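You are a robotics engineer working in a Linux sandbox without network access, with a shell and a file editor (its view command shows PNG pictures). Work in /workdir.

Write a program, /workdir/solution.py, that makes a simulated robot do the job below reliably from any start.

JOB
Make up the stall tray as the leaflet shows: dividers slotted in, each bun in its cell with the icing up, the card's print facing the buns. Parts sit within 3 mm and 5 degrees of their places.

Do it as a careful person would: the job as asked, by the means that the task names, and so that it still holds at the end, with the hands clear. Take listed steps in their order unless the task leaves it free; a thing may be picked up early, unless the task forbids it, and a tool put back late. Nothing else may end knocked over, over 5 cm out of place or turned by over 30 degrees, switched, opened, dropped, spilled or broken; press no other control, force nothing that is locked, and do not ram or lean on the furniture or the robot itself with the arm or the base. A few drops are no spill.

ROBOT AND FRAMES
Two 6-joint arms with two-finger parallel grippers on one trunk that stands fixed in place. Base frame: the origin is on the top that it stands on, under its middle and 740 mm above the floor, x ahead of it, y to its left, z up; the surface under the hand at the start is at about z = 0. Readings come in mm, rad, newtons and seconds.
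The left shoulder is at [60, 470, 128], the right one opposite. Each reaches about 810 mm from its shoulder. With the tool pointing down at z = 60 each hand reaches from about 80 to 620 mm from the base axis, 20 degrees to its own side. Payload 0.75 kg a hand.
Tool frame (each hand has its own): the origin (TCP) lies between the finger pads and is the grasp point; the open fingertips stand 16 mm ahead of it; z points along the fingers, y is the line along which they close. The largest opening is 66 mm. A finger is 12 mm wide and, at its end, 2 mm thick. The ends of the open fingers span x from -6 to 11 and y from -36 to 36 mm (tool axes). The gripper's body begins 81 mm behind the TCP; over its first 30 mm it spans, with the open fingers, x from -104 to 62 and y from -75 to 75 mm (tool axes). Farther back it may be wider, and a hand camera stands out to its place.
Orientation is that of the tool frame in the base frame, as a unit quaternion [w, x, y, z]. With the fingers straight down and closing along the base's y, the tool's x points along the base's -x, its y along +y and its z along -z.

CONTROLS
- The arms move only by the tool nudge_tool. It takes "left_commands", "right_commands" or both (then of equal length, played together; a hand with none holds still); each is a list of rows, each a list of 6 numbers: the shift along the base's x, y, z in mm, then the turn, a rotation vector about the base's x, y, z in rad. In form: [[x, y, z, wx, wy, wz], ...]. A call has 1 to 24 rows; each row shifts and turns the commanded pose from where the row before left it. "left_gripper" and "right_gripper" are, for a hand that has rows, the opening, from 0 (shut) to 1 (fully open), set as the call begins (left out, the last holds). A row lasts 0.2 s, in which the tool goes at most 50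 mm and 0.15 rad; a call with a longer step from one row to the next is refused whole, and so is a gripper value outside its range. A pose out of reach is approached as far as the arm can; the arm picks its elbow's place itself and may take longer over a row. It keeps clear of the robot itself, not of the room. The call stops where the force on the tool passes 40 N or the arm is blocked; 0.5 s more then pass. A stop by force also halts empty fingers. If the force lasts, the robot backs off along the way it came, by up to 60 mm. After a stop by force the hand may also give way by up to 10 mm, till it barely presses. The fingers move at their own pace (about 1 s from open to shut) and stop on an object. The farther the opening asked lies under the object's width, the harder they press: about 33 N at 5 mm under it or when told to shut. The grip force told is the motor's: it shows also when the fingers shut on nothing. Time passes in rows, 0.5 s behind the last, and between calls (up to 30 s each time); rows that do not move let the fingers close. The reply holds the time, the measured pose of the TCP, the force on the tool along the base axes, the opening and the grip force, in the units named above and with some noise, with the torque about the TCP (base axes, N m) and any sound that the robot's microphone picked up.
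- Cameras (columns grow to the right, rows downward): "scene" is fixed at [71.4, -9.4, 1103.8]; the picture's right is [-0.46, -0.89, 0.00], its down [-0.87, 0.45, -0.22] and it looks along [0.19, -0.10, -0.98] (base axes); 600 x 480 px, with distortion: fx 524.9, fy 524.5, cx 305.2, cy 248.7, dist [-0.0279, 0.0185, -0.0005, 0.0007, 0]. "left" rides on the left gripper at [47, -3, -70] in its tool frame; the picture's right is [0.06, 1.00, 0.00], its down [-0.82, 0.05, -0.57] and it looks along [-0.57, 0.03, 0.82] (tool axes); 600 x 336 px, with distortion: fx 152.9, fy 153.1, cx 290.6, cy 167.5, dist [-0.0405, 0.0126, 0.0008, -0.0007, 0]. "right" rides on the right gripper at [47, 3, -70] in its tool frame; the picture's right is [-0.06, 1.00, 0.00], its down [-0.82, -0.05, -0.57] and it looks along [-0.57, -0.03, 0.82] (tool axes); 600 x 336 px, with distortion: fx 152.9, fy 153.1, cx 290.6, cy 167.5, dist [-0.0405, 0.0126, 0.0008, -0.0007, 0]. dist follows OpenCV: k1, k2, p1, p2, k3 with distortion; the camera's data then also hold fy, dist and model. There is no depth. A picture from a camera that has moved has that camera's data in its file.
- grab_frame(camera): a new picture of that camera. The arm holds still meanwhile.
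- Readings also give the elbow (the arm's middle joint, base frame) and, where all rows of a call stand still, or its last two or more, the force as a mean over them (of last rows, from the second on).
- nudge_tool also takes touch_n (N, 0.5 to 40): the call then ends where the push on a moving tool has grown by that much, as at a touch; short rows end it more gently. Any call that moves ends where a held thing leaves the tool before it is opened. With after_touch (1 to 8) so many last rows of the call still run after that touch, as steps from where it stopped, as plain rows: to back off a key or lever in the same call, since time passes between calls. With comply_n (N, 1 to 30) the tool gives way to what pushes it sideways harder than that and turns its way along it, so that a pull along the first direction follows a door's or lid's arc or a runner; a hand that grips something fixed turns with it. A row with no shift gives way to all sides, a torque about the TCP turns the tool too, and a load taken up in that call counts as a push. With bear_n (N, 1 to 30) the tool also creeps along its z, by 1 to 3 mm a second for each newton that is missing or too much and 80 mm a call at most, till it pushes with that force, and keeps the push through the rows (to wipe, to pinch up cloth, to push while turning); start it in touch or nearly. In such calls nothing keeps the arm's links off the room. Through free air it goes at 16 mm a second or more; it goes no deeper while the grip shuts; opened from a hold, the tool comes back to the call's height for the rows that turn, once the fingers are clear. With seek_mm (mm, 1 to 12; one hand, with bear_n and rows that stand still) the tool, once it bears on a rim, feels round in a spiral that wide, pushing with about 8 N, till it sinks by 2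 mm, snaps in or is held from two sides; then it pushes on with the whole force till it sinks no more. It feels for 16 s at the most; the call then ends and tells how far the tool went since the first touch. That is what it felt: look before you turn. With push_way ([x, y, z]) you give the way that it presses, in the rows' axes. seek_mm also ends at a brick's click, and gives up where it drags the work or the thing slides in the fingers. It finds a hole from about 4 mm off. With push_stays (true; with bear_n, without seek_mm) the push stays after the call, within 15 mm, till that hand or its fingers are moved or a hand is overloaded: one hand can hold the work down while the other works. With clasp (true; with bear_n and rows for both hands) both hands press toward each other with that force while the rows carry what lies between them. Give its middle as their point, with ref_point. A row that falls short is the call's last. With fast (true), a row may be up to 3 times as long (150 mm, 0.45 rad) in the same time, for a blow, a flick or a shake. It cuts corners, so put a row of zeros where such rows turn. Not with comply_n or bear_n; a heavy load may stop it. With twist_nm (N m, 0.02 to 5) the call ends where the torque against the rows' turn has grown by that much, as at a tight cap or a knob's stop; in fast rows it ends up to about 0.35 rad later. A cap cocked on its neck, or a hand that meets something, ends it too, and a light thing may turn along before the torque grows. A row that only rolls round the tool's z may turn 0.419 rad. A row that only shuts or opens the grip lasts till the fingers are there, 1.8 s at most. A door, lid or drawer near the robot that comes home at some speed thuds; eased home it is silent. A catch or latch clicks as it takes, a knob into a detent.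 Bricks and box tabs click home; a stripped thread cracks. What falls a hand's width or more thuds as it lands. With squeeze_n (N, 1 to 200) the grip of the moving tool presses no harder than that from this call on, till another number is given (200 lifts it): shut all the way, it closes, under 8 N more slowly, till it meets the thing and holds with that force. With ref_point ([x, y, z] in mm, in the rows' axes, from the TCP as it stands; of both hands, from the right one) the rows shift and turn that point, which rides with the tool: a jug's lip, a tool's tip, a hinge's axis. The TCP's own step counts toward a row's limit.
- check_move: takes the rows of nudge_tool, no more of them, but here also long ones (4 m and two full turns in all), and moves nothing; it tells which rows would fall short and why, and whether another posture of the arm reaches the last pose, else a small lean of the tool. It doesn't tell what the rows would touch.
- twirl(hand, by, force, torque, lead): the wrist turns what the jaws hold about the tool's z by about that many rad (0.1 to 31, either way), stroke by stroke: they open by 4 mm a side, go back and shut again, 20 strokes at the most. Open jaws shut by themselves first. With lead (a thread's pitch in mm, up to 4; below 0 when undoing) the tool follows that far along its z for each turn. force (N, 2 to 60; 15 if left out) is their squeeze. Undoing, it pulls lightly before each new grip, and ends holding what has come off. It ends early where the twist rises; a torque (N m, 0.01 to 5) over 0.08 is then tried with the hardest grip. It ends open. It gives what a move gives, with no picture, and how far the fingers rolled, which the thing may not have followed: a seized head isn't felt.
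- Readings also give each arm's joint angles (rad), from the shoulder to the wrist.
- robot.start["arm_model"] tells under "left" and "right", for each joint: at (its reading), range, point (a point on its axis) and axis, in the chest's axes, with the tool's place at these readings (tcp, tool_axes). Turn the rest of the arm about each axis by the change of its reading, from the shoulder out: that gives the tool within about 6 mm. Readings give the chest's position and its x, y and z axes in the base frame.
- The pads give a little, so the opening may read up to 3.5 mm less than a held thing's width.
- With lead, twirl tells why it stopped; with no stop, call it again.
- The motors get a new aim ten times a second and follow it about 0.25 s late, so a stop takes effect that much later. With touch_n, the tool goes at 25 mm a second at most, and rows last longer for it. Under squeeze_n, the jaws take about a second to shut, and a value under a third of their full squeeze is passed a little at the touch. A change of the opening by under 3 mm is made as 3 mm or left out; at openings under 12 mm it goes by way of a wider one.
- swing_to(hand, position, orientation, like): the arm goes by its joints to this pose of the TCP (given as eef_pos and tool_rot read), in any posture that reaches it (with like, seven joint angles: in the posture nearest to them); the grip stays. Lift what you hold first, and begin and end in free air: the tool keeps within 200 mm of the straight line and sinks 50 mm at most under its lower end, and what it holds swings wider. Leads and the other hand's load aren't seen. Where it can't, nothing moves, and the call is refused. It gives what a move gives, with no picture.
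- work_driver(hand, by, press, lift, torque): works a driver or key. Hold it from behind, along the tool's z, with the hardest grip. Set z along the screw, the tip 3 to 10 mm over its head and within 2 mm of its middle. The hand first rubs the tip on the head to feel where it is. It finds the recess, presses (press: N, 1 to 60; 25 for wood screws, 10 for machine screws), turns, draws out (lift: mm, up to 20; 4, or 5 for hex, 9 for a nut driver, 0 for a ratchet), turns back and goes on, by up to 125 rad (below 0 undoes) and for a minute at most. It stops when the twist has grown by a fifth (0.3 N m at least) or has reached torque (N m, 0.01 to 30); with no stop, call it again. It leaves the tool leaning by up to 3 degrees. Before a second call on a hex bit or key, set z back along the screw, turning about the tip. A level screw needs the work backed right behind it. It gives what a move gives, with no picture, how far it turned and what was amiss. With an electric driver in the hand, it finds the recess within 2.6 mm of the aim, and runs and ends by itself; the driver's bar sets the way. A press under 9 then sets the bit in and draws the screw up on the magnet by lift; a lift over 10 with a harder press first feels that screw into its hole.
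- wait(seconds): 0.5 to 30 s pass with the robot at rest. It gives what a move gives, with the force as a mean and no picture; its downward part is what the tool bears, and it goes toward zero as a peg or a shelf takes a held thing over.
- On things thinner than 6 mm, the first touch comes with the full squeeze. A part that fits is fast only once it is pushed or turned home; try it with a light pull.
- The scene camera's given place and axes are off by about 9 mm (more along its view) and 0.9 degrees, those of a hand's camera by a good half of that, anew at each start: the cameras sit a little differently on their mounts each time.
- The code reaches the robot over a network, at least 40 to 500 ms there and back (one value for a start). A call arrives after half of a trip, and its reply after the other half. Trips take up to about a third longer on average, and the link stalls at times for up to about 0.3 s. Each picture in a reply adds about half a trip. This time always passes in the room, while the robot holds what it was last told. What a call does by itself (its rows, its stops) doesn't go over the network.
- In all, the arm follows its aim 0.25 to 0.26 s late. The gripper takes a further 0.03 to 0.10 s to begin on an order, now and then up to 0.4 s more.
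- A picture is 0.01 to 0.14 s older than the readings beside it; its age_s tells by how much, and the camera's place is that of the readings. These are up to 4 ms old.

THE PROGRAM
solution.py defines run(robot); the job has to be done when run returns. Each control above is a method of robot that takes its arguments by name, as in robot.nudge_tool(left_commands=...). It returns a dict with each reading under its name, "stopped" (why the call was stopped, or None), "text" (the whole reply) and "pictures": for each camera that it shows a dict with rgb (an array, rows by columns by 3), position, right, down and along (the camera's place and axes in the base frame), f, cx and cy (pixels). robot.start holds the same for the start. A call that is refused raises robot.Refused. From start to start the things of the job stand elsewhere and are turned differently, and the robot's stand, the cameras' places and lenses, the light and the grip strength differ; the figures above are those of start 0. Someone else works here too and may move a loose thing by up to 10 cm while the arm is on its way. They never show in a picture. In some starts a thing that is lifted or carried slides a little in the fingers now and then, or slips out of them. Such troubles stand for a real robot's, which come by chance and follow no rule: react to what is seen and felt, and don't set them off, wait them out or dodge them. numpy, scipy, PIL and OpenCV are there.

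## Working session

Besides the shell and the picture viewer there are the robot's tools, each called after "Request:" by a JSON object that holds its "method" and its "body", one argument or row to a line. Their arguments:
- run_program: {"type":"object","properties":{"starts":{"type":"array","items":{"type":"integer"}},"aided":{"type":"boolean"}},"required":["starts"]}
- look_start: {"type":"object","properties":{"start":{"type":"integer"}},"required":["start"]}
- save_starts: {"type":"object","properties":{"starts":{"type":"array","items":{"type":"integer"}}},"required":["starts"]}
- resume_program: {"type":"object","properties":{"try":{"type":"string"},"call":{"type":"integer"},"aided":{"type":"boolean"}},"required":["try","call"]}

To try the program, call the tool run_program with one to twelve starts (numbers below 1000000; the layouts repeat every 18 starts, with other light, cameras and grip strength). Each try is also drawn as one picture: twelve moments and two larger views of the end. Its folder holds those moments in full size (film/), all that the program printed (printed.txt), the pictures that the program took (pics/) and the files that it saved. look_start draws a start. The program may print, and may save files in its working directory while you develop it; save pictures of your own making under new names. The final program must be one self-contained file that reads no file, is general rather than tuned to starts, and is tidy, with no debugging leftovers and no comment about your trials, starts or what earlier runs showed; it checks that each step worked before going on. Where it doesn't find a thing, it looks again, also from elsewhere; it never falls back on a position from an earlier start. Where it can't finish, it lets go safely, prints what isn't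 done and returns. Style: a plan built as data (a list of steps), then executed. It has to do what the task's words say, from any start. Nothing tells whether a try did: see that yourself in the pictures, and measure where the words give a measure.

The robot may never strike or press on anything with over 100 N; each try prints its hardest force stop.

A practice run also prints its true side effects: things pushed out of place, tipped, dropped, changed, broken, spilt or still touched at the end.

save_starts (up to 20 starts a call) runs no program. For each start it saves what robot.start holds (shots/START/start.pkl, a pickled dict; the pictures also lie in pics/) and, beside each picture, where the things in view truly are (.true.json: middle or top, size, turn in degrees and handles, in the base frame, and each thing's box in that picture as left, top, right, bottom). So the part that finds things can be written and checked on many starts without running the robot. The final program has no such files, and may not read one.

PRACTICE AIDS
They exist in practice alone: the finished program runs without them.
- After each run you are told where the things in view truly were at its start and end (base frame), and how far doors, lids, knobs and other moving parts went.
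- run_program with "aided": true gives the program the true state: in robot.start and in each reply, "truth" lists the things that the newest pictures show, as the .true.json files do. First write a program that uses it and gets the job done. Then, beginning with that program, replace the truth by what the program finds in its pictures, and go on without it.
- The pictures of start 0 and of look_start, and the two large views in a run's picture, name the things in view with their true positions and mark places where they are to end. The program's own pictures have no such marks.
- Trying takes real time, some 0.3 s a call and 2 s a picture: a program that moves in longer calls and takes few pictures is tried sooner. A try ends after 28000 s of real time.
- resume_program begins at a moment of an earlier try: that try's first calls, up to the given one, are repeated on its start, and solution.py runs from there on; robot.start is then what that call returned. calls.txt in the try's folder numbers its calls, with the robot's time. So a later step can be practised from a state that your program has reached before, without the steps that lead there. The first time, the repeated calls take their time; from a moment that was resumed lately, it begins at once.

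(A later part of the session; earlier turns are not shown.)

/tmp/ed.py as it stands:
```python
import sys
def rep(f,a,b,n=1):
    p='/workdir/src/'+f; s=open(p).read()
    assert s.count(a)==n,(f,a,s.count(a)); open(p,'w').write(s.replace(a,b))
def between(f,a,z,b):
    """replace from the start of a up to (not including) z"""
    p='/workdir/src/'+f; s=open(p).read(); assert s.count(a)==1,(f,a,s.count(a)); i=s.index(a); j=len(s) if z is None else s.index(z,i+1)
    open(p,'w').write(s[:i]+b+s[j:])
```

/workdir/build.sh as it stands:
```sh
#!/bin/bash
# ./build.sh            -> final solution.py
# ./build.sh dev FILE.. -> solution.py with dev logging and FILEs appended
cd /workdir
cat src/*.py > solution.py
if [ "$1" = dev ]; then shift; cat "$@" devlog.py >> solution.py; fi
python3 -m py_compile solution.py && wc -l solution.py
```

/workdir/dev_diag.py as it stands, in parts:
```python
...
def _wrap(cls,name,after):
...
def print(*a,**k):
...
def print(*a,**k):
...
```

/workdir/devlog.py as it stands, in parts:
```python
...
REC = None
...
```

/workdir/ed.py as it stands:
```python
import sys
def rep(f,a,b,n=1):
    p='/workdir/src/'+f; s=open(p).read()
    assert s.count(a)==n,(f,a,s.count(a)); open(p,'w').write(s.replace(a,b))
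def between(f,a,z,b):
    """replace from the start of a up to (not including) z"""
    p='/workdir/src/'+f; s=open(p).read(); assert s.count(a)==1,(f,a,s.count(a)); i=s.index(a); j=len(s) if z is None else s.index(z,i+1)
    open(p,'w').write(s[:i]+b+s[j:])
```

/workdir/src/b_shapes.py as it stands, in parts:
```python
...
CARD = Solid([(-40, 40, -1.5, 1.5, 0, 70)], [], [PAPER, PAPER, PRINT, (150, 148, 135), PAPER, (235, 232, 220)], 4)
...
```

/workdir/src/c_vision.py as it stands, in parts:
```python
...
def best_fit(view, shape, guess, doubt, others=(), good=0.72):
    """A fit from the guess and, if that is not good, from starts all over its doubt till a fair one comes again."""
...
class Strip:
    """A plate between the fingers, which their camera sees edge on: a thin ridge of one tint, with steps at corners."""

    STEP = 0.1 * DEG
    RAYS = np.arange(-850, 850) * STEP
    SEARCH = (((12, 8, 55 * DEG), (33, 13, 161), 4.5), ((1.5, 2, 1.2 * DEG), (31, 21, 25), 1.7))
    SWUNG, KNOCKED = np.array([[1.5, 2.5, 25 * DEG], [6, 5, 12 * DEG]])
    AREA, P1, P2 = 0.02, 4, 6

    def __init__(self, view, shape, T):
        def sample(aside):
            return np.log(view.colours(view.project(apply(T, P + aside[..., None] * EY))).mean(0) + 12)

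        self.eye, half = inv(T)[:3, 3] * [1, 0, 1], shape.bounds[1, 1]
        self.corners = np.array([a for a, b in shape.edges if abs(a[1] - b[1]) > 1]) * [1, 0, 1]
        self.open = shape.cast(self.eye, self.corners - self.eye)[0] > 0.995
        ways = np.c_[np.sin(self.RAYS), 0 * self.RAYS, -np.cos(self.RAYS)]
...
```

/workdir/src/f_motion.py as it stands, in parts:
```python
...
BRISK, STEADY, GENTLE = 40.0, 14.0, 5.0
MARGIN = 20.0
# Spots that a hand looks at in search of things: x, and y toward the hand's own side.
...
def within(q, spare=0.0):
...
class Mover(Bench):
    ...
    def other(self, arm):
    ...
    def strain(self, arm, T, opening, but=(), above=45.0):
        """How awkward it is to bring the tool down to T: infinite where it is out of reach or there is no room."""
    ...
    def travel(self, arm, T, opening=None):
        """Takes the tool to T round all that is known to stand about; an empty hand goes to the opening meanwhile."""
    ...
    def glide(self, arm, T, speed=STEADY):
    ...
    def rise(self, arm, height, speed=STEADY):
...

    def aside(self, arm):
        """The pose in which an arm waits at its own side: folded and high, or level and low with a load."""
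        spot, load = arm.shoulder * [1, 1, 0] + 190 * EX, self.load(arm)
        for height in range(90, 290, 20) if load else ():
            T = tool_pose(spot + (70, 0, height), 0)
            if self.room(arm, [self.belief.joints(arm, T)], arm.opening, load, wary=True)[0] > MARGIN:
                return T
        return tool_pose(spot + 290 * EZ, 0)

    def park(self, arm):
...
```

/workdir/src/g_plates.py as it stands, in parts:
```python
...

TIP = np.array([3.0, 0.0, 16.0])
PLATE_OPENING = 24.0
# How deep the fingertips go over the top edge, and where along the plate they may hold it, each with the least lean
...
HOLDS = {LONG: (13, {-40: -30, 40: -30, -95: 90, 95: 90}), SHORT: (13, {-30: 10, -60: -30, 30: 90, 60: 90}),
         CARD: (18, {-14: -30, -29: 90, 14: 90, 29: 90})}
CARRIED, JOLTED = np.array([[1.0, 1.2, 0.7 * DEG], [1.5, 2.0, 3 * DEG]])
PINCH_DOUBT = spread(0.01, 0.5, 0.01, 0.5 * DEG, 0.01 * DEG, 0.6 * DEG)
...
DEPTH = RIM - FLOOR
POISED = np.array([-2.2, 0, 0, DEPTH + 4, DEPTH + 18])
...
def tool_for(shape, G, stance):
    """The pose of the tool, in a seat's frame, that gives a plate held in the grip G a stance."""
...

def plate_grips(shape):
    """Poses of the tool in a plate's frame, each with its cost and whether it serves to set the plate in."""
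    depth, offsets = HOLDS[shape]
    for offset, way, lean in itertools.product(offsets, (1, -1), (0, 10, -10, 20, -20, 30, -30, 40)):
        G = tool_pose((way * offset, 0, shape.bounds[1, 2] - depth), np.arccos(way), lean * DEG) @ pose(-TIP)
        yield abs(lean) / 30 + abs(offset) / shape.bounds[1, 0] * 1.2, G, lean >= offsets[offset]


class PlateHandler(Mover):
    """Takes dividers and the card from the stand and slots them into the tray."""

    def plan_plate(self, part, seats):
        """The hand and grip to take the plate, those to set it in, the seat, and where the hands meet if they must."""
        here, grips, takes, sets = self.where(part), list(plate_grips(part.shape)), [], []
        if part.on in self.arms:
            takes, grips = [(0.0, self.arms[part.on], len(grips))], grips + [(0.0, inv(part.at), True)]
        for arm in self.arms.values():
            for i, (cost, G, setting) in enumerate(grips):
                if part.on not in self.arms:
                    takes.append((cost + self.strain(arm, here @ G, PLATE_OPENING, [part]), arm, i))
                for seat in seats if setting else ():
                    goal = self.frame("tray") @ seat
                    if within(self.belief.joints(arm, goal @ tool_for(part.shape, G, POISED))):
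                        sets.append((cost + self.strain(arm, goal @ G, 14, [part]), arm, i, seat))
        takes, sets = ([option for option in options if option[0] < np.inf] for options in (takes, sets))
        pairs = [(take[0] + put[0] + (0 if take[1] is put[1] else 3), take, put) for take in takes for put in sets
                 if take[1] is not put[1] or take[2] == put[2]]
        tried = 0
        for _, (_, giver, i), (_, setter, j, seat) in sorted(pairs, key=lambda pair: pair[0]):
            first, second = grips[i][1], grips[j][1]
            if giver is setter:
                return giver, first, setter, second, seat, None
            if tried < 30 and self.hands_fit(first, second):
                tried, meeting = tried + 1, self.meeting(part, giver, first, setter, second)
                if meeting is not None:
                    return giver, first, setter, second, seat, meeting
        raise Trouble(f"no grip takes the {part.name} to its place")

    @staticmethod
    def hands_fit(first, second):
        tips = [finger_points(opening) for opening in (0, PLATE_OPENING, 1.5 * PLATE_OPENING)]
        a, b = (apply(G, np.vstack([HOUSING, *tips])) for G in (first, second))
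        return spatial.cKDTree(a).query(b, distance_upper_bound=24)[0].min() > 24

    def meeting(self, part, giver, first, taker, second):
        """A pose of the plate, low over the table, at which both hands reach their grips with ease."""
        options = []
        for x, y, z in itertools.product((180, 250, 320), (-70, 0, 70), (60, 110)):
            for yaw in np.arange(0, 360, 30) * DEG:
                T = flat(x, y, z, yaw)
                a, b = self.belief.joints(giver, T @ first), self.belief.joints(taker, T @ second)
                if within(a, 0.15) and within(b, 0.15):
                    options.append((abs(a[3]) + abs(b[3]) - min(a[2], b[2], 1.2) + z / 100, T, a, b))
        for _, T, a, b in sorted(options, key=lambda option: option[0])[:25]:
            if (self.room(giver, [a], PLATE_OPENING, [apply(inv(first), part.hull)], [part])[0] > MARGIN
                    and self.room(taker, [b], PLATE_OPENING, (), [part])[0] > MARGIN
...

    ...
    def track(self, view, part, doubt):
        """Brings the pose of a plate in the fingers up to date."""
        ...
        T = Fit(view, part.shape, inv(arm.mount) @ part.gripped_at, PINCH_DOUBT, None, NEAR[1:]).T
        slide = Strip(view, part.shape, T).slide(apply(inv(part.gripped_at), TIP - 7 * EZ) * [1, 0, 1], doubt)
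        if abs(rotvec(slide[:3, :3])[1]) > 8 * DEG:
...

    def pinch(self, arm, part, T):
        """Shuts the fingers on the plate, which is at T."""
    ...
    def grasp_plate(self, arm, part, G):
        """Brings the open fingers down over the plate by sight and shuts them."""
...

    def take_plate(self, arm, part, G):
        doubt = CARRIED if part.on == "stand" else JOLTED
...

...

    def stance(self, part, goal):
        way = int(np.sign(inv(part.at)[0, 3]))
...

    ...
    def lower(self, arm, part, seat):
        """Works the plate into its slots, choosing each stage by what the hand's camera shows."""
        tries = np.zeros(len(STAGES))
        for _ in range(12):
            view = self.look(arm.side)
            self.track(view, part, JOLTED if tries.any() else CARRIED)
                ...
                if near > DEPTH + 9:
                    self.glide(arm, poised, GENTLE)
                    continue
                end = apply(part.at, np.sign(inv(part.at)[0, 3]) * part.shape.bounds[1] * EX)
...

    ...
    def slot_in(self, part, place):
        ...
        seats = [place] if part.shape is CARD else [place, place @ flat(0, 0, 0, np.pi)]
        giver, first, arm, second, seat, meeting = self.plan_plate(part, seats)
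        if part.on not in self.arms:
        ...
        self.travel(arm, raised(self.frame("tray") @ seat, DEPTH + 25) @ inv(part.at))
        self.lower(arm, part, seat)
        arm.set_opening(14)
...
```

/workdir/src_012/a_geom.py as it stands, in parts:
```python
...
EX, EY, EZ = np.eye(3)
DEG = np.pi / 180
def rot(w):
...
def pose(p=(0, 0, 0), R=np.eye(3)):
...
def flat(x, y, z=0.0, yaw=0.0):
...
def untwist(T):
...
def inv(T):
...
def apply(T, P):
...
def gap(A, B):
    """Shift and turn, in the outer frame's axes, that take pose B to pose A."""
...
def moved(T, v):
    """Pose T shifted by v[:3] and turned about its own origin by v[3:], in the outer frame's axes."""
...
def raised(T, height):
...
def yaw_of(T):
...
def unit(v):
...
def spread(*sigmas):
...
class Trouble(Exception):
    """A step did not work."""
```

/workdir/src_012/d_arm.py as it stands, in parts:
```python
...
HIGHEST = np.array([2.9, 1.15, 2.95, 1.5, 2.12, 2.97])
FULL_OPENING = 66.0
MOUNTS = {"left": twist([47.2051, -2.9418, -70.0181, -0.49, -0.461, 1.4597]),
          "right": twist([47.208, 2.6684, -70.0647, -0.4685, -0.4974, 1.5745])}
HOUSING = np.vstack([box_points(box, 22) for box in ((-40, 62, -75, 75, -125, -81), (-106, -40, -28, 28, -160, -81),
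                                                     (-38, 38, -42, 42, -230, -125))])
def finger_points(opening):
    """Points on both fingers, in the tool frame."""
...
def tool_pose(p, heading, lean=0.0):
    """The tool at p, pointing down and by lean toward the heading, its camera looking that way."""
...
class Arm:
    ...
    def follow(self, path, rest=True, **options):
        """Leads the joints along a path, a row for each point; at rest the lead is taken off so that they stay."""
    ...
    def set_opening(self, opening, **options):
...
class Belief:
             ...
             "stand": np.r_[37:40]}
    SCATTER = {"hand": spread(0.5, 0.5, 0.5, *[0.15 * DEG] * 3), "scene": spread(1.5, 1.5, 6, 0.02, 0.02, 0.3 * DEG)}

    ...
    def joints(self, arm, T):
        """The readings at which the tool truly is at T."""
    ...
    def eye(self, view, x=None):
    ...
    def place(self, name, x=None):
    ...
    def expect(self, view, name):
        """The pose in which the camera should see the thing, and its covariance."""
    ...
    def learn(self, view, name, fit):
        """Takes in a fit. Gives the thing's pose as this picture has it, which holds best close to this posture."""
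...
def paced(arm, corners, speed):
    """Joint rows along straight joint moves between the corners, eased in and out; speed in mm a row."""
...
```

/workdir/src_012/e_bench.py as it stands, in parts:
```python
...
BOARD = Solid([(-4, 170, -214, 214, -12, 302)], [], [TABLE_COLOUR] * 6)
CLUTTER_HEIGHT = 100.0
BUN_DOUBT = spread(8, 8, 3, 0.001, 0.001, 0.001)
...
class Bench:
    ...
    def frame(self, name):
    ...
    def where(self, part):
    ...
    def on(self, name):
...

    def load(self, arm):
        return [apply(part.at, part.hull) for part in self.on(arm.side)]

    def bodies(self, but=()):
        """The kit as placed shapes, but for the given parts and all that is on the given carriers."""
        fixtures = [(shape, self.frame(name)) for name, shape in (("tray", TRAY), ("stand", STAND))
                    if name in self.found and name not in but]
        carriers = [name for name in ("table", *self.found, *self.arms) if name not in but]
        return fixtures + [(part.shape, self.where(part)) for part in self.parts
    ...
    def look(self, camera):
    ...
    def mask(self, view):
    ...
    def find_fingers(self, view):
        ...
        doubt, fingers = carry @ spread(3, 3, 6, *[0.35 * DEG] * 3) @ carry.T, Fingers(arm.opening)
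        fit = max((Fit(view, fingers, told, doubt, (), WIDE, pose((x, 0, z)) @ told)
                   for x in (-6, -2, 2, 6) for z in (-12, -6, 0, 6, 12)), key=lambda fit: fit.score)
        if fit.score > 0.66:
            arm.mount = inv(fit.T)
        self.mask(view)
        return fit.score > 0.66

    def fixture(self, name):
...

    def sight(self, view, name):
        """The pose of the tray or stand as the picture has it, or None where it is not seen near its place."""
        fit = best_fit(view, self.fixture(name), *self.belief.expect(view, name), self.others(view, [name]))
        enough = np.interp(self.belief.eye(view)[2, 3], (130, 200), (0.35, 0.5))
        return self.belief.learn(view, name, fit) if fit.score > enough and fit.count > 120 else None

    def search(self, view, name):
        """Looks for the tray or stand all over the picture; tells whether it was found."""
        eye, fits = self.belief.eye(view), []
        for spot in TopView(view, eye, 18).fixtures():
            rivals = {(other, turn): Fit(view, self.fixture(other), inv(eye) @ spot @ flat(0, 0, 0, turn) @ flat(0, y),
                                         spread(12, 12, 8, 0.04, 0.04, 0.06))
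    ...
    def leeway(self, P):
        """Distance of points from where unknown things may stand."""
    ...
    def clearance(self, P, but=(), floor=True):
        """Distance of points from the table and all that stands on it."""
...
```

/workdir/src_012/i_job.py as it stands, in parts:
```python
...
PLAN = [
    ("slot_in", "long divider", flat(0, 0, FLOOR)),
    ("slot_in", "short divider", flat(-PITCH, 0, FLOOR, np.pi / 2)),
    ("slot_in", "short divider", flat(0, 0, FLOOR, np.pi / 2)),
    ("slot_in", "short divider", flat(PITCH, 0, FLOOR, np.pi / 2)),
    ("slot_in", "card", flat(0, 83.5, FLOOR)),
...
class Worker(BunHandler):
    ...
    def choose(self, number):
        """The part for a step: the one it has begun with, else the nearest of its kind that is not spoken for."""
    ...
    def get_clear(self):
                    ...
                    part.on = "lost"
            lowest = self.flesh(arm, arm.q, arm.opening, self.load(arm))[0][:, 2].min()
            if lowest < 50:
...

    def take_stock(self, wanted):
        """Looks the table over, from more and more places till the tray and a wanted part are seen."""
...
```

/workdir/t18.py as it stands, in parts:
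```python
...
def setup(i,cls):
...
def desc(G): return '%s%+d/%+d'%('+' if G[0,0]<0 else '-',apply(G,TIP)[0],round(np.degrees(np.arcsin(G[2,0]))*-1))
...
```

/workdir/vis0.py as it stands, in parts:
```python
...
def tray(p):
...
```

```bash
cd /workdir && python3 - <<'E'
from ed import *
rep('c_vision.py','''    AREA, P1, P2 = 0.02, 4, 6
''','''    AREA, P1, P2 = 0.05, 3, 6
''')
rep('d_arm.py','"scene": spread(1.5, 1.5, 6, 0.02, 0.02, 0.3 * DEG)}','"scene": spread(6, 6, 25, 0.03, 0.03, 0.6 * DEG)}')
between('e_bench.py','    def sight(self','    def search(','''    def sight(self, view, name):
        """The pose of the tray or stand as the picture has it, or None where it is not seen near its place."""
        shape, others = self.fixture(name), self.others(view, [name])
        guess, doubt = self.belief.expect(view, name)
        fit = best_fit(view, shape, guess, doubt, others, good=1.0 if view.camera == "scene" else 0.72)
        if fit.score < 0.5:
            fit = max(fit, best_fit(view, shape, guess, doubt + PUSHED, others), key=lambda fit: fit.score)
        enough = np.interp(self.belief.eye(view)[2, 3], (130, 200), (0.35, 0.5))
        return self.belief.learn(view, name, fit) if fit.score > enough and fit.count > 120 else None

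''')
rep('e_bench.py','BALL = ','PUSHED = spread(9, 9, 2, 0.01, 0.01, 0.03)\nBALL = ')
rep('e_bench.py','''pose((x, 0, z)) @ told)
                   for x in (-6, -2, 2, 6) for z in (-12, -6, 0, 6, 12)), key=lambda fit: fit.score)
        if fit.score > 0.66:
            arm.mount = inv(fit.T)
        self.mask(view)
        return fit.score > 0.66''','''pose(shift) @ told) for shift in
                   itertools.product((-6, -2, 2, 6), (-5, 0, 5), (-12, -6, 0, 6, 12))), key=lambda fit: fit.score)
        if fit.score > 0.56:
            arm.mount = inv(fit.T)
        self.mask(view)
        return fit.score > 0.56''')
between('e_bench.py','    def load(self, arm):','    def bodies(','''    def load(self, arm):
        """Sets of points on what the hand holds, and on a plate also as it would hang after a swing in the fingers."""
        sets = [apply(part.at, part.hull) for part in self.on(arm.side)]
        for P in [P for P, part in zip(sets, self.on(arm.side)) if isinstance(part.shape, Solid)]:
            sets.append(PAD + (P - PAD) @ rot(EY * np.sign(P[:, 0].mean() - PAD[0]) * SWING))
        return sets

''')
rep('e_bench.py','CLUTTER_HEIGHT = 100.0','CLUTTER_HEIGHT, SWING = 100.0, 35 * DEG')
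rep('d_arm.py','FULL_OPENING = 66.0\n','FULL_OPENING = 66.0\nTIP, PAD = np.array([[3.0, 0.0, 16.0], [3.0, 0.0, 9.0]])\n')
rep('g_plates.py','TIP = np.array([3.0, 0.0, 16.0])\n','')
rep('g_plates.py','TIP - 7 * EZ','PAD')
rep('f_motion.py','''    def aside(self, arm):''','''    def aloft(self, arm, T):
        """The tool pose T, raised till hand and load pass over the buns, or as far as the arm reaches."""
        lowest = apply(T, np.vstack([finger_points(arm.opening), *self.load(arm)]))[:, 2].min()
        poses = (raised(T, height) for height in np.arange(HEADROOM - lowest, 0, -10))
        return next((high for high in poses if within(self.belief.joints(arm, high), 0.03)), T)

    def carry(self, arm, T):
        """Takes the load straight up and then across, to high above the tool pose T."""
        self.glide(arm, self.aloft(arm, self.frame(arm.side)))
        self.travel(arm, self.aloft(arm, T))

    def aside(self, arm):''')
rep('f_motion.py','MARGIN = 20.0','MARGIN, HEADROOM = 20.0, 60.0')
between('g_plates.py','def plate_grips(shape):','    @staticmethod\n    def hands_fit','''def plate_grips(shape):
    """Poses of the tool in a plate's frame, each with what it costs to take the plate so and to set it in so."""
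    depth, offsets = HOLDS[shape]
    for offset, way, lean in itertools.product(offsets, (1, -1), (0, 10, -10, 20, -20, 30, -30, 40)):
        G = tool_pose((way * offset, 0, shape.bounds[1, 2] - depth), np.arccos(way), lean * DEG) @ pose(-TIP)
        off_middle, awkward = abs(offset) / shape.bounds[1, 0], (lean / (15 if shape is CARD else 20)) ** 2
        yield G, off_middle + abs(lean) / 30, off_middle + awkward if lean >= offsets[offset] else np.inf


def alike(first, second):
    """Whether two grips face the same way along a plate, so that the fingers can slide from one to the other."""
    return first[1, 1] * second[1, 1] > 0


class PlateHandler(Mover):
    """Takes dividers and the card from the stand and slots them into the tray."""

    def plan_plate(self, part, seats):
        """The hand and grip to take the plate, those to set it in, the seat, and a hand-over if one is needed."""
        here, grips, takes, sets = self.where(part), list(plate_grips(part.shape)), [], []
        for arm, (G, taking, setting) in itertools.product(self.arms.values(), grips):
            if part.on not in self.arms:
                takes.append((taking + self.strain(arm, here @ G, PLATE_OPENING, [part]), arm, G))
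            elif part.on == arm.side and alike(G, part.at):
                takes.append((taking, arm, G))
            for seat in seats if setting < np.inf else ():
                goal = self.frame("tray") @ seat
                if within(self.belief.joints(arm, goal @ tool_for(part.shape, G, POISED))):
                    sets.append((setting + self.strain(arm, goal @ G, 14, [part]), arm, G, seat))
        plans, tried = [], set()
        for (taking, giver, first), (setting, setter, last, seat) in itertools.product(takes, sets):
            detour = 6 if giver is not setter else 0 if first is last else 3 if alike(first, last) else np.inf
            plans += [(taking + detour + setting, giver, first, setter, last, seat)] * (taking + detour + setting < np.inf)
        for _, giver, first, setter, last, seat in sorted(plans, key=lambda plan: plan[0]):
            if giver is setter:
                return giver, first, setter, last, seat, None
            for second, _, _ in sorted(grips, key=lambda grip: grip[1]):
                pair = (giver.side, id(first), id(second))
                if alike(second, last) and pair not in tried and len(tried) < 1000:
                    tried.add(pair)
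                    meeting = self.meeting(part, giver, first, setter, second)
                    if meeting is not None:
                        return giver, first, setter, last, seat, (second, meeting)
        raise Trouble(f"no grip takes the {part.name} to its place")

''')
between('g_plates.py','    @staticmethod\n    def hands_fit','        for x, y, z in itertools.product((180','''    def meeting(self, part, giver, first, taker, second):
        """A pose of the plate, low over the table, at which both hands have room and reach their grips with ease."""
        hand, options = np.vstack([HOUSING, *(finger_points(k * PLATE_OPENING) for k in (0, 1, 1.5))]), []
        if spatial.cKDTree(apply(first, hand)).query(apply(second, hand), distance_upper_bound=24)[0].min() < 24:
            return None
''')
between('g_plates.py','    def take_plate(self','    def stance(','''    def standing_place(self, arm, part, grips):
        """A pose for the plate upright on the bare table, near the hand, where that reaches the grips."""
        places = [flat(x, y, 0, yaw * DEG) for x in range(110, 540, 35) for y in range(-455, 456, 35)
                  for yaw in range(0, 360, 20)]
        reach, here = part.shape.bounds[1, 0] + 10, self.frame(arm.side)
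        P = np.vstack([apply(T, np.linspace((-reach, 0, 15), (reach, 0, 15), 11)) for T in places])
        rooms = np.minimum(self.clearance(P, list(self.arms), floor=False), self.leeway(P)).reshape(len(places), -1)
        options = [(np.linalg.norm(gap(T @ grips[0], here) * [1, 1, 0, 0, 0, 40]) / 200 - min(room, 50) / 15, T)
                   for T, room in zip(places, rooms.min(1)) if room > 15]
        reached = (option for option in sorted(options, key=lambda option: option[0])
                   if all(within(self.belief.joints(arm, raised(option[1] @ G, z)), 0.1) for G in grips for z in (0, 140)))
        cost, T = min(((cost + sum(self.strain(arm, T @ G, PLATE_OPENING, [part]) for G in grips), T)
                       for cost, T in itertools.islice(reached, 60)), key=lambda option: option[0], default=(np.inf, None))
        if cost == np.inf:
            raise Trouble(f"there is no room on the table for the {part.name}")
        return T

    def stand_up(self, arm, part, T):
        """Stands the plate on the table at T, within loose fingers.

        It comes down on an arc about its far corner and is then pressed, which levels it however it has swung."""
        tool, corner = T @ inv(part.at), apply(T, -np.sign(inv(part.at)[0, 3]) * part.shape.bounds[1] * EX)
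        spoke = apply(tool, PAD) - corner
        hinge, low = unit(np.cross(spoke, EZ)), np.arcsin(unit(spoke)[2])
        arc = [moved(tool, rot(hinge * turn) @ spoke - spoke) for turn in np.linspace(min(np.pi / 2 - low, 0.85), 0, 8)]
        self.carry(arm, arc[0])
        self.glide(arm, arc[0])
        corners = [arm.q, *(self.belief.joints(arm, T) for T in (*arc[1:], raised(tool, -12)))]
        arm.follow(paced(arm, np.array(corners), 1.5 * GENTLE))
        arm.follow([arm.q])
        here = self.where(part)
        arm.set_opening(np.ptp(part.shape.bounds[:, 1]) + 5)
        part.on, part.at = "table", flat(*here[:2, 3], 0, yaw_of(here))

    def lift_plate(self, arm, part, doubt):
        self.rise(arm, 42, GENTLE)
        self.track(self.look(arm.side), part, doubt)

    def regrip(self, arm, part, G):
        """Changes to the grip G on the table."""
        self.park(self.other(arm))
        self.stand_up(arm, part, self.standing_place(arm, part, [inv(part.at), G]))
        self.glide(arm, part.at @ G, GENTLE)
        self.pinch(arm, part, part.at)
        self.lift_plate(arm, part, REGRIPPED)

    def take_plate(self, arm, part, G):
        doubt = CARRIED if part.on == "stand" else JOLTED
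        self.park(self.other(arm))
        self.grasp_plate(arm, part, G)
        self.lift_plate(arm, part, doubt)

    def hand_over(self, part, taker, G, meeting):
        giver = self.arms[part.on]
        self.park(taker)
        self.carry(giver, meeting @ inv(part.at))
        self.glide(giver, meeting @ inv(part.at))
        self.track(self.look(giver.side), part, CARRIED)
        self.grasp_plate(taker, part, G)
        giver.set_opening(PLATE_OPENING)
        self.glide(giver, self.frame(giver.side) @ pose(-40 * EZ))

''')
rep('g_plates.py','''CARRIED, JOLTED = np.array([[1.0, 1.2, 0.7 * DEG], [1.5, 2.0, 3 * DEG]])''','''CARRIED, JOLTED, REGRIPPED = np.array([[2.0, 1.2, 0.7 * DEG], [1.5, 2.0, 3 * DEG], [6.0, 2.0, 0.7 * DEG]])''')
rep('g_plates.py','''                    self.glide(arm, poised, GENTLE)
                    continue''','''                    self.glide(arm, *((raised(poised, 20), STEADY) if near > DEPTH + 40 else (poised, GENTLE)))
                    continue''')
rep('g_plates.py','for _ in range(12):\n            view','for _ in range(13):\n            view')
between('g_plates.py','        giver, first, arm, second, seat, meeting =','        self.lower(arm','''        giver, first, arm, last, seat, passing = self.plan_plate(part, seats)
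        (self.regrip if part.on in self.arms else self.take_plate)(giver, part, first)
        if passing:
            self.hand_over(part, arm, *passing)
        if passing or last is not first:
            self.regrip(arm, part, last)
        self.carry(arm, self.frame("tray") @ seat @ inv(part.at))
''')
between('i_job.py','            lowest = self.flesh','    def take_stock','''            self.glide(arm, self.aloft(arm, self.frame(arm.side)), GENTLE)

''')
E
cat t18.py; python3 t40.py pl1.pkl pl2.pkl
```

```text
from lib import *
def setup(i,cls):
    b=cls(Dummy(start(i))); th={t['name']:t for t in truth(i)}; tr=th['wooden stall tray']; l=th['long divider']
    b.belief.put('tray',flat(*tr['centre'][:2],0,tr['yaw']*DEG)@flat(0,-8)); b.belief.put('stand',flat(*l['centre'][:2],0,l['yaw']*DEG)@flat(0,-60)); b.found={'tray','stand'}
    lf=th.get('leaflet'); foot={6:(556,-165),9:(500,-72),10:(523,-235)}.get(i) or (lf['centre'][0]-96,lf['centre'][1])
    b.leaflets=[flat(*foot)@LEAFLET_LEAN]
    for t in truth(i):
        if t['name'] in BUNS:
            p=next(p for p in b.on('lost') if p.name==t['name']); p.on,p.at='table',flat(*t['centre'])
    for a in b.arms.values(): a.q=a.inverse(b.aside(a))
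    b.to_clutter=np.full(b.charted.shape,200.)
    return b
def desc(G): return '%s%+d/%+d'%('+' if G[0,0]<0 else '-',apply(G,TIP)[0],round(np.degrees(np.arcsin(G[2,0]))*-1))
if __name__=='__main__':
  for i in map(int,sys.argv[1:]):
    b=setup(i,Worker); o=[]; t=time.time()
    for n,(act,name,seat) in enumerate(PLAN):
        part=b.choose(n)
        try:
          if act=='slot_in':
            g,G,s,H,seat,M=b.plan_plate(part,[seat] if part.shape is CARD else[seat,seat@flat(0,0,0,np.pi)])
            o.append(g.side[0]+desc(G)+('' if M is None else '>'+s.side[0]+desc(H)))
          else:
            w=''
            for k in range(3):
                arm,G,here,there,direct=b.plan_bun(part,(b.frame('tray')@seat)[:3,3]); w+=arm.side[0]+desc(G).split('/')[1]+':%.1f,%.1f'%(b.strain(arm,here@G,62,[part],HOVER),b.strain(arm,there@G,62,[part],HOVER))
                if direct: break
                part.at=there; w+='@%d,%d>'%tuple(there[:2,3])
            o.append(w)
        except Trouble as e: o.append('NONE')
        part.on,part.at='tray',seat
    print(i,'%.0fs'%(time.time()-t),'  '.join(o),flush=True)
12:1 S l lean 10 51 SWUNG/21
12:3 L l lean 0 32J(1,-3,5/4)
12:3 S l lean 10 77 SWUNG/30
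12:5 L l lean 0 21(2,-4,2/4) 23(1,-3,3/2) 25(1,-5,4/2)
12:6 S l lean 20 75J(-1,3,1/1)
12:6 S l lean 10 106J(1,2,2/1)
12:6 S l lean 10 131J(2,3,3/1) 133J(2,3,3/1) 135J(1,3,2/1)
12:7 L l lean 0 26J(-0,4,1/3)
12:7 C l lean 20 150J(3,-1,9/10) 155J(-4,1,3/1)
12:9 C l lean 20 185J(-2,0,12/11) 188J(-3,2,3/2) 190J(-3,2,1/0) 194J(-3,2,5/4)
12:10 L l lean 30 31 SWUNG/0
11:0 L l lean 0 37J(1,-2,1/1)
11:4 S l lean 10 58J(1,2,1/0)
11:4 S l lean 10 109J(2,3,4/2) 111J(2,3,2/0)
11:4 C l lean 10 131J(1,-3,11/11) 136J(-5,4,2/1)
div 144 [1.03 1.12 0.71 1.69 2.72 1.6 ] mean [0.05 0.33 0.17] card 26 [2.36 1.79 0.92 3.62 2.51 1.58] mean [-0.85  0.42  0.4 ] swung 3
-25 {0: '16/20', 1: '14/14', 2: '25/48'}
-15 {0: '19/20', 1: '14/14', 2: '31/48'}
15 {0: '19/20', 1: '10/14', 2: '40/48'}
25 {0: '14/20', 1: '11/14', 2: '38/48'}
```

```bash
cd /workdir && cat > t49.py <<'E'
from t18 import *
for i in map(int,sys.argv[1:]):
    b=setup(i,Worker); o=[]; t=time.time()
    for n,(act,name,seat) in enumerate(PLAN[:5]):
        part=b.choose(n); w=''
        try:
            g,G,s,H,seat,M=b.plan_plate(part,[seat] if part.shape is CARD else[seat,seat@flat(0,0,0,np.pi)])
            w=g.side[0]+desc(G)+('' if M is None else '>'+s.side[0]+desc(M[0]))+('' if H is G and M is None else '~'+desc(H))
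            part.on,part.at=s.side,inv(H if M is None and H is G else G if M is None else M[0]); q=s.q; s.q=b.belief.joints(s,raised(b.frame('tray')@seat@H,80))
            T=b.standing_place(s,part,[inv(part.at),H]); w+='@%d,%d'%tuple(T[:2,3]); s.q=q
        except Trouble as e: w+=' NONE'
        o.append(w); part.on,part.at='tray',seat
    print(i,'%.0fs'%(time.time()-t),'  '.join(o),flush=True)
E
(python3 t49.py 0 1 2 3 4 5 6 7 8 > o1.txt 2>&1 & python3 t49.py 9 10 11 12 13 14 15 16 17 > o2.txt 2>&1; wait); cat o1.txt o2.txt
```

```text
Traceback (most recent call last):
  File "/workdir/t49.py", line 7, in <module>
    g,G,s,H,seat,M=b.plan_plate(part,[seat] if part.shape is CARD else[seat,seat@flat(0,0,0,np.pi)])
                   ~~~~~~~~~~~~^^^^^^^^^^^^^^^^^^^^^^^^^^^^^^^^^^^^^^^^^^^^^^^^^^^^^^^^^^^^^^^^^^^^^
  File "/workdir/src/g_plates.py", line 73, in plan_plate
    plans += [(taking + detour + setting, giver, first, setter, last, seat)] * (taking + detour + setting < np.inf)
             ~~~~~~~~~~~~~~~~~~~~~~~~~~~~~~~~~~~~~~~~~~~~~~~~~~~~~~~~~~~~~~~~^~~~~~~~~~~~~~~~~~~~~~~~~~~~~~~~~~~~~~
TypeError: can't multiply sequence by non-int of type 'numpy.bool'
Traceback (most recent call last):
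  File "/workdir/t49.py", line 7, in <module>
    g,G,s,H,seat,M=b.plan_plate(part,[seat] if part.shape is CARD else[seat,seat@flat(0,0,0,np.pi)])
                   ~~~~~~~~~~~~^^^^^^^^^^^^^^^^^^^^^^^^^^^^^^^^^^^^^^^^^^^^^^^^^^^^^^^^^^^^^^^^^^^^^
  File "/workdir/src/g_plates.py", line 73, in plan_plate
    plans += [(taking + detour + setting, giver, first, setter, last, seat)] * (taking + detour + setting < np.inf)
             ~~~~~~~~~~~~~~~~~~~~~~~~~~~~~~~~~~~~~~~~~~~~~~~~~~~~~~~~~~~~~~~~^~~~~~~~~~~~~~~~~~~~~~~~~~~~~~~~~~~~~~
TypeError: can't multiply sequence by non-int of type 'numpy.bool'
```

```bash
cd /workdir && python3 - <<'E'
from ed import *
rep('g_plates.py','''            plans += [(taking + detour + setting, giver, first, setter, last, seat)] * (taking + detour + setting < np.inf)
''','''            if taking + detour + setting < np.inf:
                plans.append((taking + detour + setting, giver, first, setter, last, seat))
''')
E
(python3 t49.py 0 1 2 3 4 5 6 7 8 > o1.txt 2>&1 & python3 t49.py 9 10 11 12 13 14 15 16 17 > o2.txt 2>&1; wait); cat o1.txt o2.txt
```

```text
0 4s l++40/+0@180,280  l+-30/+10@110,70  l+-30/+10@110,175  l+-30/+10@110,175  l+-14/+0@215,210
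1 4s l++40/+0@495,350  l-+30/+10@495,350  l+-30/+10@110,70  l+-30/+10@110,70  l-+14/+20@145,-35
2 4s l++40/+0@110,175  l+-30/+10@145,140  l+-30/+10@145,140  l+-30/+10@145,140  l+-14/+10@180,105
3 4s l++40/+0@250,105  l+-30/+10@250,70  l+-30/+10@250,35  l+-30/+10@250,35  l+-14/+20@250,140
4 4s l++40/+0@110,210  l+-30/+10@180,175  l+-30/+10@180,175  l+-30/+10@110,70  l+-14/+10@215,140
5 4s l++40/+0@145,245  l+-30/+10@215,245  l+-30/+10@215,245  l+-30/+10@215,245  l+-14/+0@250,210
6 5s l++40/+0>r+-95/+30~++40/+0@215,-280  l+-30/+20@145,70  l+-30/+10@145,70  l+-30/+10@145,70   NONE
7 4s l++40/+0@145,0  l+-30/+10@145,0  l+-30/+10@145,0  l+-30/+10@145,0  l+-14/+10@145,0
8 4s l++40/+0@495,350  l-+30/+10@145,70  l-+30/+10@145,70  l+-30/+30@145,70  l+-14/+30@530,280
9 4s l++40/+0@215,0  l+-30/+10@215,-35  l+-30/+10@215,-35  l++30/+0>r--60/-30~-+30/+10@215,-35  l+-14/+20@215,-35
10 4s l+-40/+30@250,-105  l++30/+0>r--60/-30~-+30/+10@180,-245  l++30/+0>r--60/-30~-+30/+10@180,-245  l++30/+0>r--60/-30~-+30/+10@180,-245  l--29/-20>r-+29/+40~-+14/+0@215,-245
11 4s l++40/+0@110,105  l+-30/+10@250,-35  l+-30/+10@250,-35  l+-30/+20@250,-35  l+-14/+20@250,-35
12 4s l++40/+0@145,70  l+-30/+10@145,140  l+-30/+10@180,35  l+-30/+10@215,-70  l+-14/+10@215,-35
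13 4s l++40/+0@110,70  l+-30/+20@145,0  l+-30/+10@145,0  l+-30/+10@145,0  l+-14/+0@145,0
14 4s l++40/-10@320,175  l+-30/+10@250,0  l+-30/+20@250,-35  l++30/+0>r--60/-30~-+30/+10@180,-140  l+-14/+40@285,-105
15 4s l++40/+0@145,140  l+-30/+10@110,70  l+-30/+10@110,70  l+-30/+10@110,70  l+-14/+0@390,210
16 4s l++40/+0@110,210  l+-30/+10@215,245  l+-30/+10@180,-105  l+-30/+10@180,-105  l+-14/+10@215,210
17 4s l++40/+0@215,105  l+-30/+10@215,35  l+-30/+10@215,-35  l+-30/+20@215,-105  l+-14/+20@215,-35
```

```bash
cd /workdir && cat > t50.py <<'E'
from t18 import *
for i in map(int,sys.argv[1:]):
    b=setup(i,Worker)
    for n in range(4): p=b.choose(n); p.on,p.at='tray',PLAN[n][2]
    part=b.choose(4); seat=PLAN[4][2]; goal=b.frame('tray')@seat
    print(i,'goal',goal[:2,3],yaw_of(goal)/DEG,'card',b.where(part)[:2,3],yaw_of(b.where(part))/DEG)
    for arm in b.arms.values():
        print(arm.side,'take',[desc(G)+':%.1f'%(c+s) for G,c,d in plate_grips(CARD) if (s:=b.strain(arm,b.where(part)@G,24,[part]))<99][:14])
        print(arm.side,'set',[desc(G)+':%.1f'%(d+s)+'x'*(not within(b.belief.joints(arm,goal@tool_for(CARD,G,POISED)))) for G,c,d in plate_grips(CARD) if d<99 and (s:=b.strain(arm,goal@G,14,[part]))<99])
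    t=time.time()
    try: print([x if not isinstance(x,np.ndarray) else desc(x) for x in b.plan_plate(part,[seat])[:4]])
    except Trouble as e: print(e)
    print(time.time()-t)
E
python3 t50.py 6 14 8
```

```text
6 goal [ 310.98 -203.56] -167.0 card [490.02 144.06] 7.0
left take ['+-14/+0:0.4', '+-14/+10:0.9', '+-14/-10:1.8', '+-14/+20:1.4', '+-14/+30:1.9', '+-14/+40:2.5', '-+14/+0:0.9', '-+14/-10:0.9', '-+14/-20:1.4', '-+14/-30:1.9', '+-29/+0:0.8', '+-29/+10:1.2', '+-29/-10:1.6', '+-29/+20:1.7']
left set []
right take []
right set ['+-14/+0:0.5', '+-14/+10:1.0', '+-14/-10:1.0', '+-14/+20:2.4', '+-14/-20:2.5', '+-14/+30:4.7', '+-14/-30:5.0', '+-14/+40:7.9', '-+14/+0:0.4', '-+14/+10:1.0', '-+14/-10:0.9', '-+14/+20:2.5', '-+14/-20:2.3', '-+14/+30:5.0', '-+14/-30:4.6', '-+14/+40:8.4']
no grip takes the card to its place
0.8900835514068604
14 goal [503.49 -31.68] -89.0 card [430.  294.5] 0.0
left take ['+-14/+0:0.4', '+-14/+10:0.8', '+-14/-10:0.8', '+-14/+20:1.3', '+-14/-20:1.2', '+-14/+30:1.9', '+-14/-30:1.6', '+-14/+40:2.6', '-+14/+0:0.5', '-+14/+10:0.9', '-+14/-10:0.9', '-+14/+20:1.3', '-+14/-20:1.4', '-+14/+30:1.7']
left set ['+-14/+40:8.6']
right take []
right set ['+-14/-30:5.5x', '-+14/+30:5.0', '-+14/+40:8.7']
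[<lib.Arm object at 0x7fa9b6582350>, '+-14/+40', <lib.Arm object at 0x7fa9b6582350>, '+-14/+40']
0.16411352157592773
8 goal [453.4  -22.95] -93.0 card [363.04 228.32] 3.0
left take ['+-14/+0:0.4', '+-14/+10:0.9', '+-14/-10:0.8', '+-14/+20:1.4', '+-14/-20:1.2', '+-14/+30:2.0', '+-14/-30:1.7', '+-14/+40:2.6', '-+14/+0:0.5', '-+14/+10:0.9', '-+14/-10:0.9', '-+14/+20:1.3', '-+14/-20:1.4', '-+14/+30:1.8']
left set ['+-14/+30:5.3', '-+14/-30:5.6x']
right take []
right set ['+-14/-20:2.8x', '+-14/-30:4.9', '-+14/+10:1.9', '-+14/+20:2.4', '-+14/+30:4.8', '-+14/+40:8.2']
[<lib.Arm object at 0x7fa9b5a31940>, '+-14/+30', <lib.Arm object at 0x7fa9b5a31940>, '+-14/+30']
0.17626714706420898
```

View /workdir/shots/6/pics/000_scene.png

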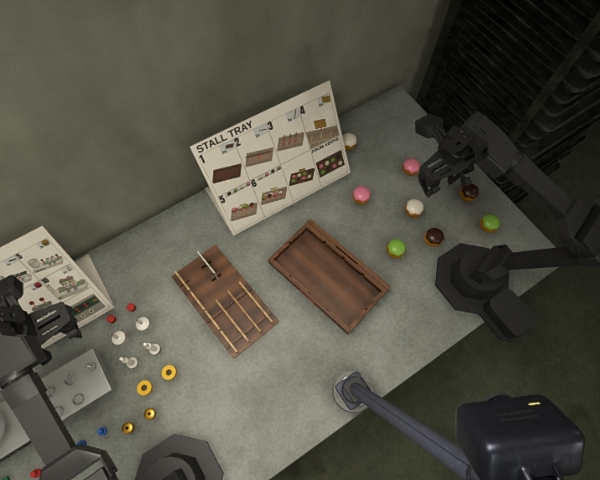

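```bash
cd /workdir && python3 - <<'E'
from ed import *
rep('g_plates.py',' and pair not in tried and len(tried) < 1000:',' and pair not in tried:')
E
python3 t50.py 6 | tail -2; cat >> dev_diag.py <<'E'
def _desc(G): return '%s%+d/%+d'%('+' if G[0,0]<0 else '-',apply(G,TIP)[0],round(np.degrees(np.arcsin(G[2,0]))*-1))
_wrap(PlateHandler,'plan_plate',lambda s,r,part,seats:print('    ',REC.n,'plan',r[0].side,_desc(r[1]),r[5] and _desc(r[5][0]),r[2].side,_desc(r[3])))
_wrap(PlateHandler,'regrip',lambda s,r,arm,part,G:print('    ',REC.n,'regrip',arm.side,'at',s.where(part)[:2,3],'open',arm.opening,'slip',untwist(G@part.at)*[1,1,1,57,57,57]))
_wrap(PlateHandler,'stand_up',lambda s,r,arm,part,T:print('    ',REC.n,'stood',gap(part.at,T)*[1,1,1,57,57,57],'tip z',apply(s.frame(arm.side),TIP)[2]))
E
./build.sh dev dev_diag.py
```

```text
[<lib.Arm object at 0x7f01cd63f0e0>, '--29/-20', <lib.Arm object at 0x7f01cd685d10>, '-+14/+0']
1.2280893325805664
1882 solution.py
```

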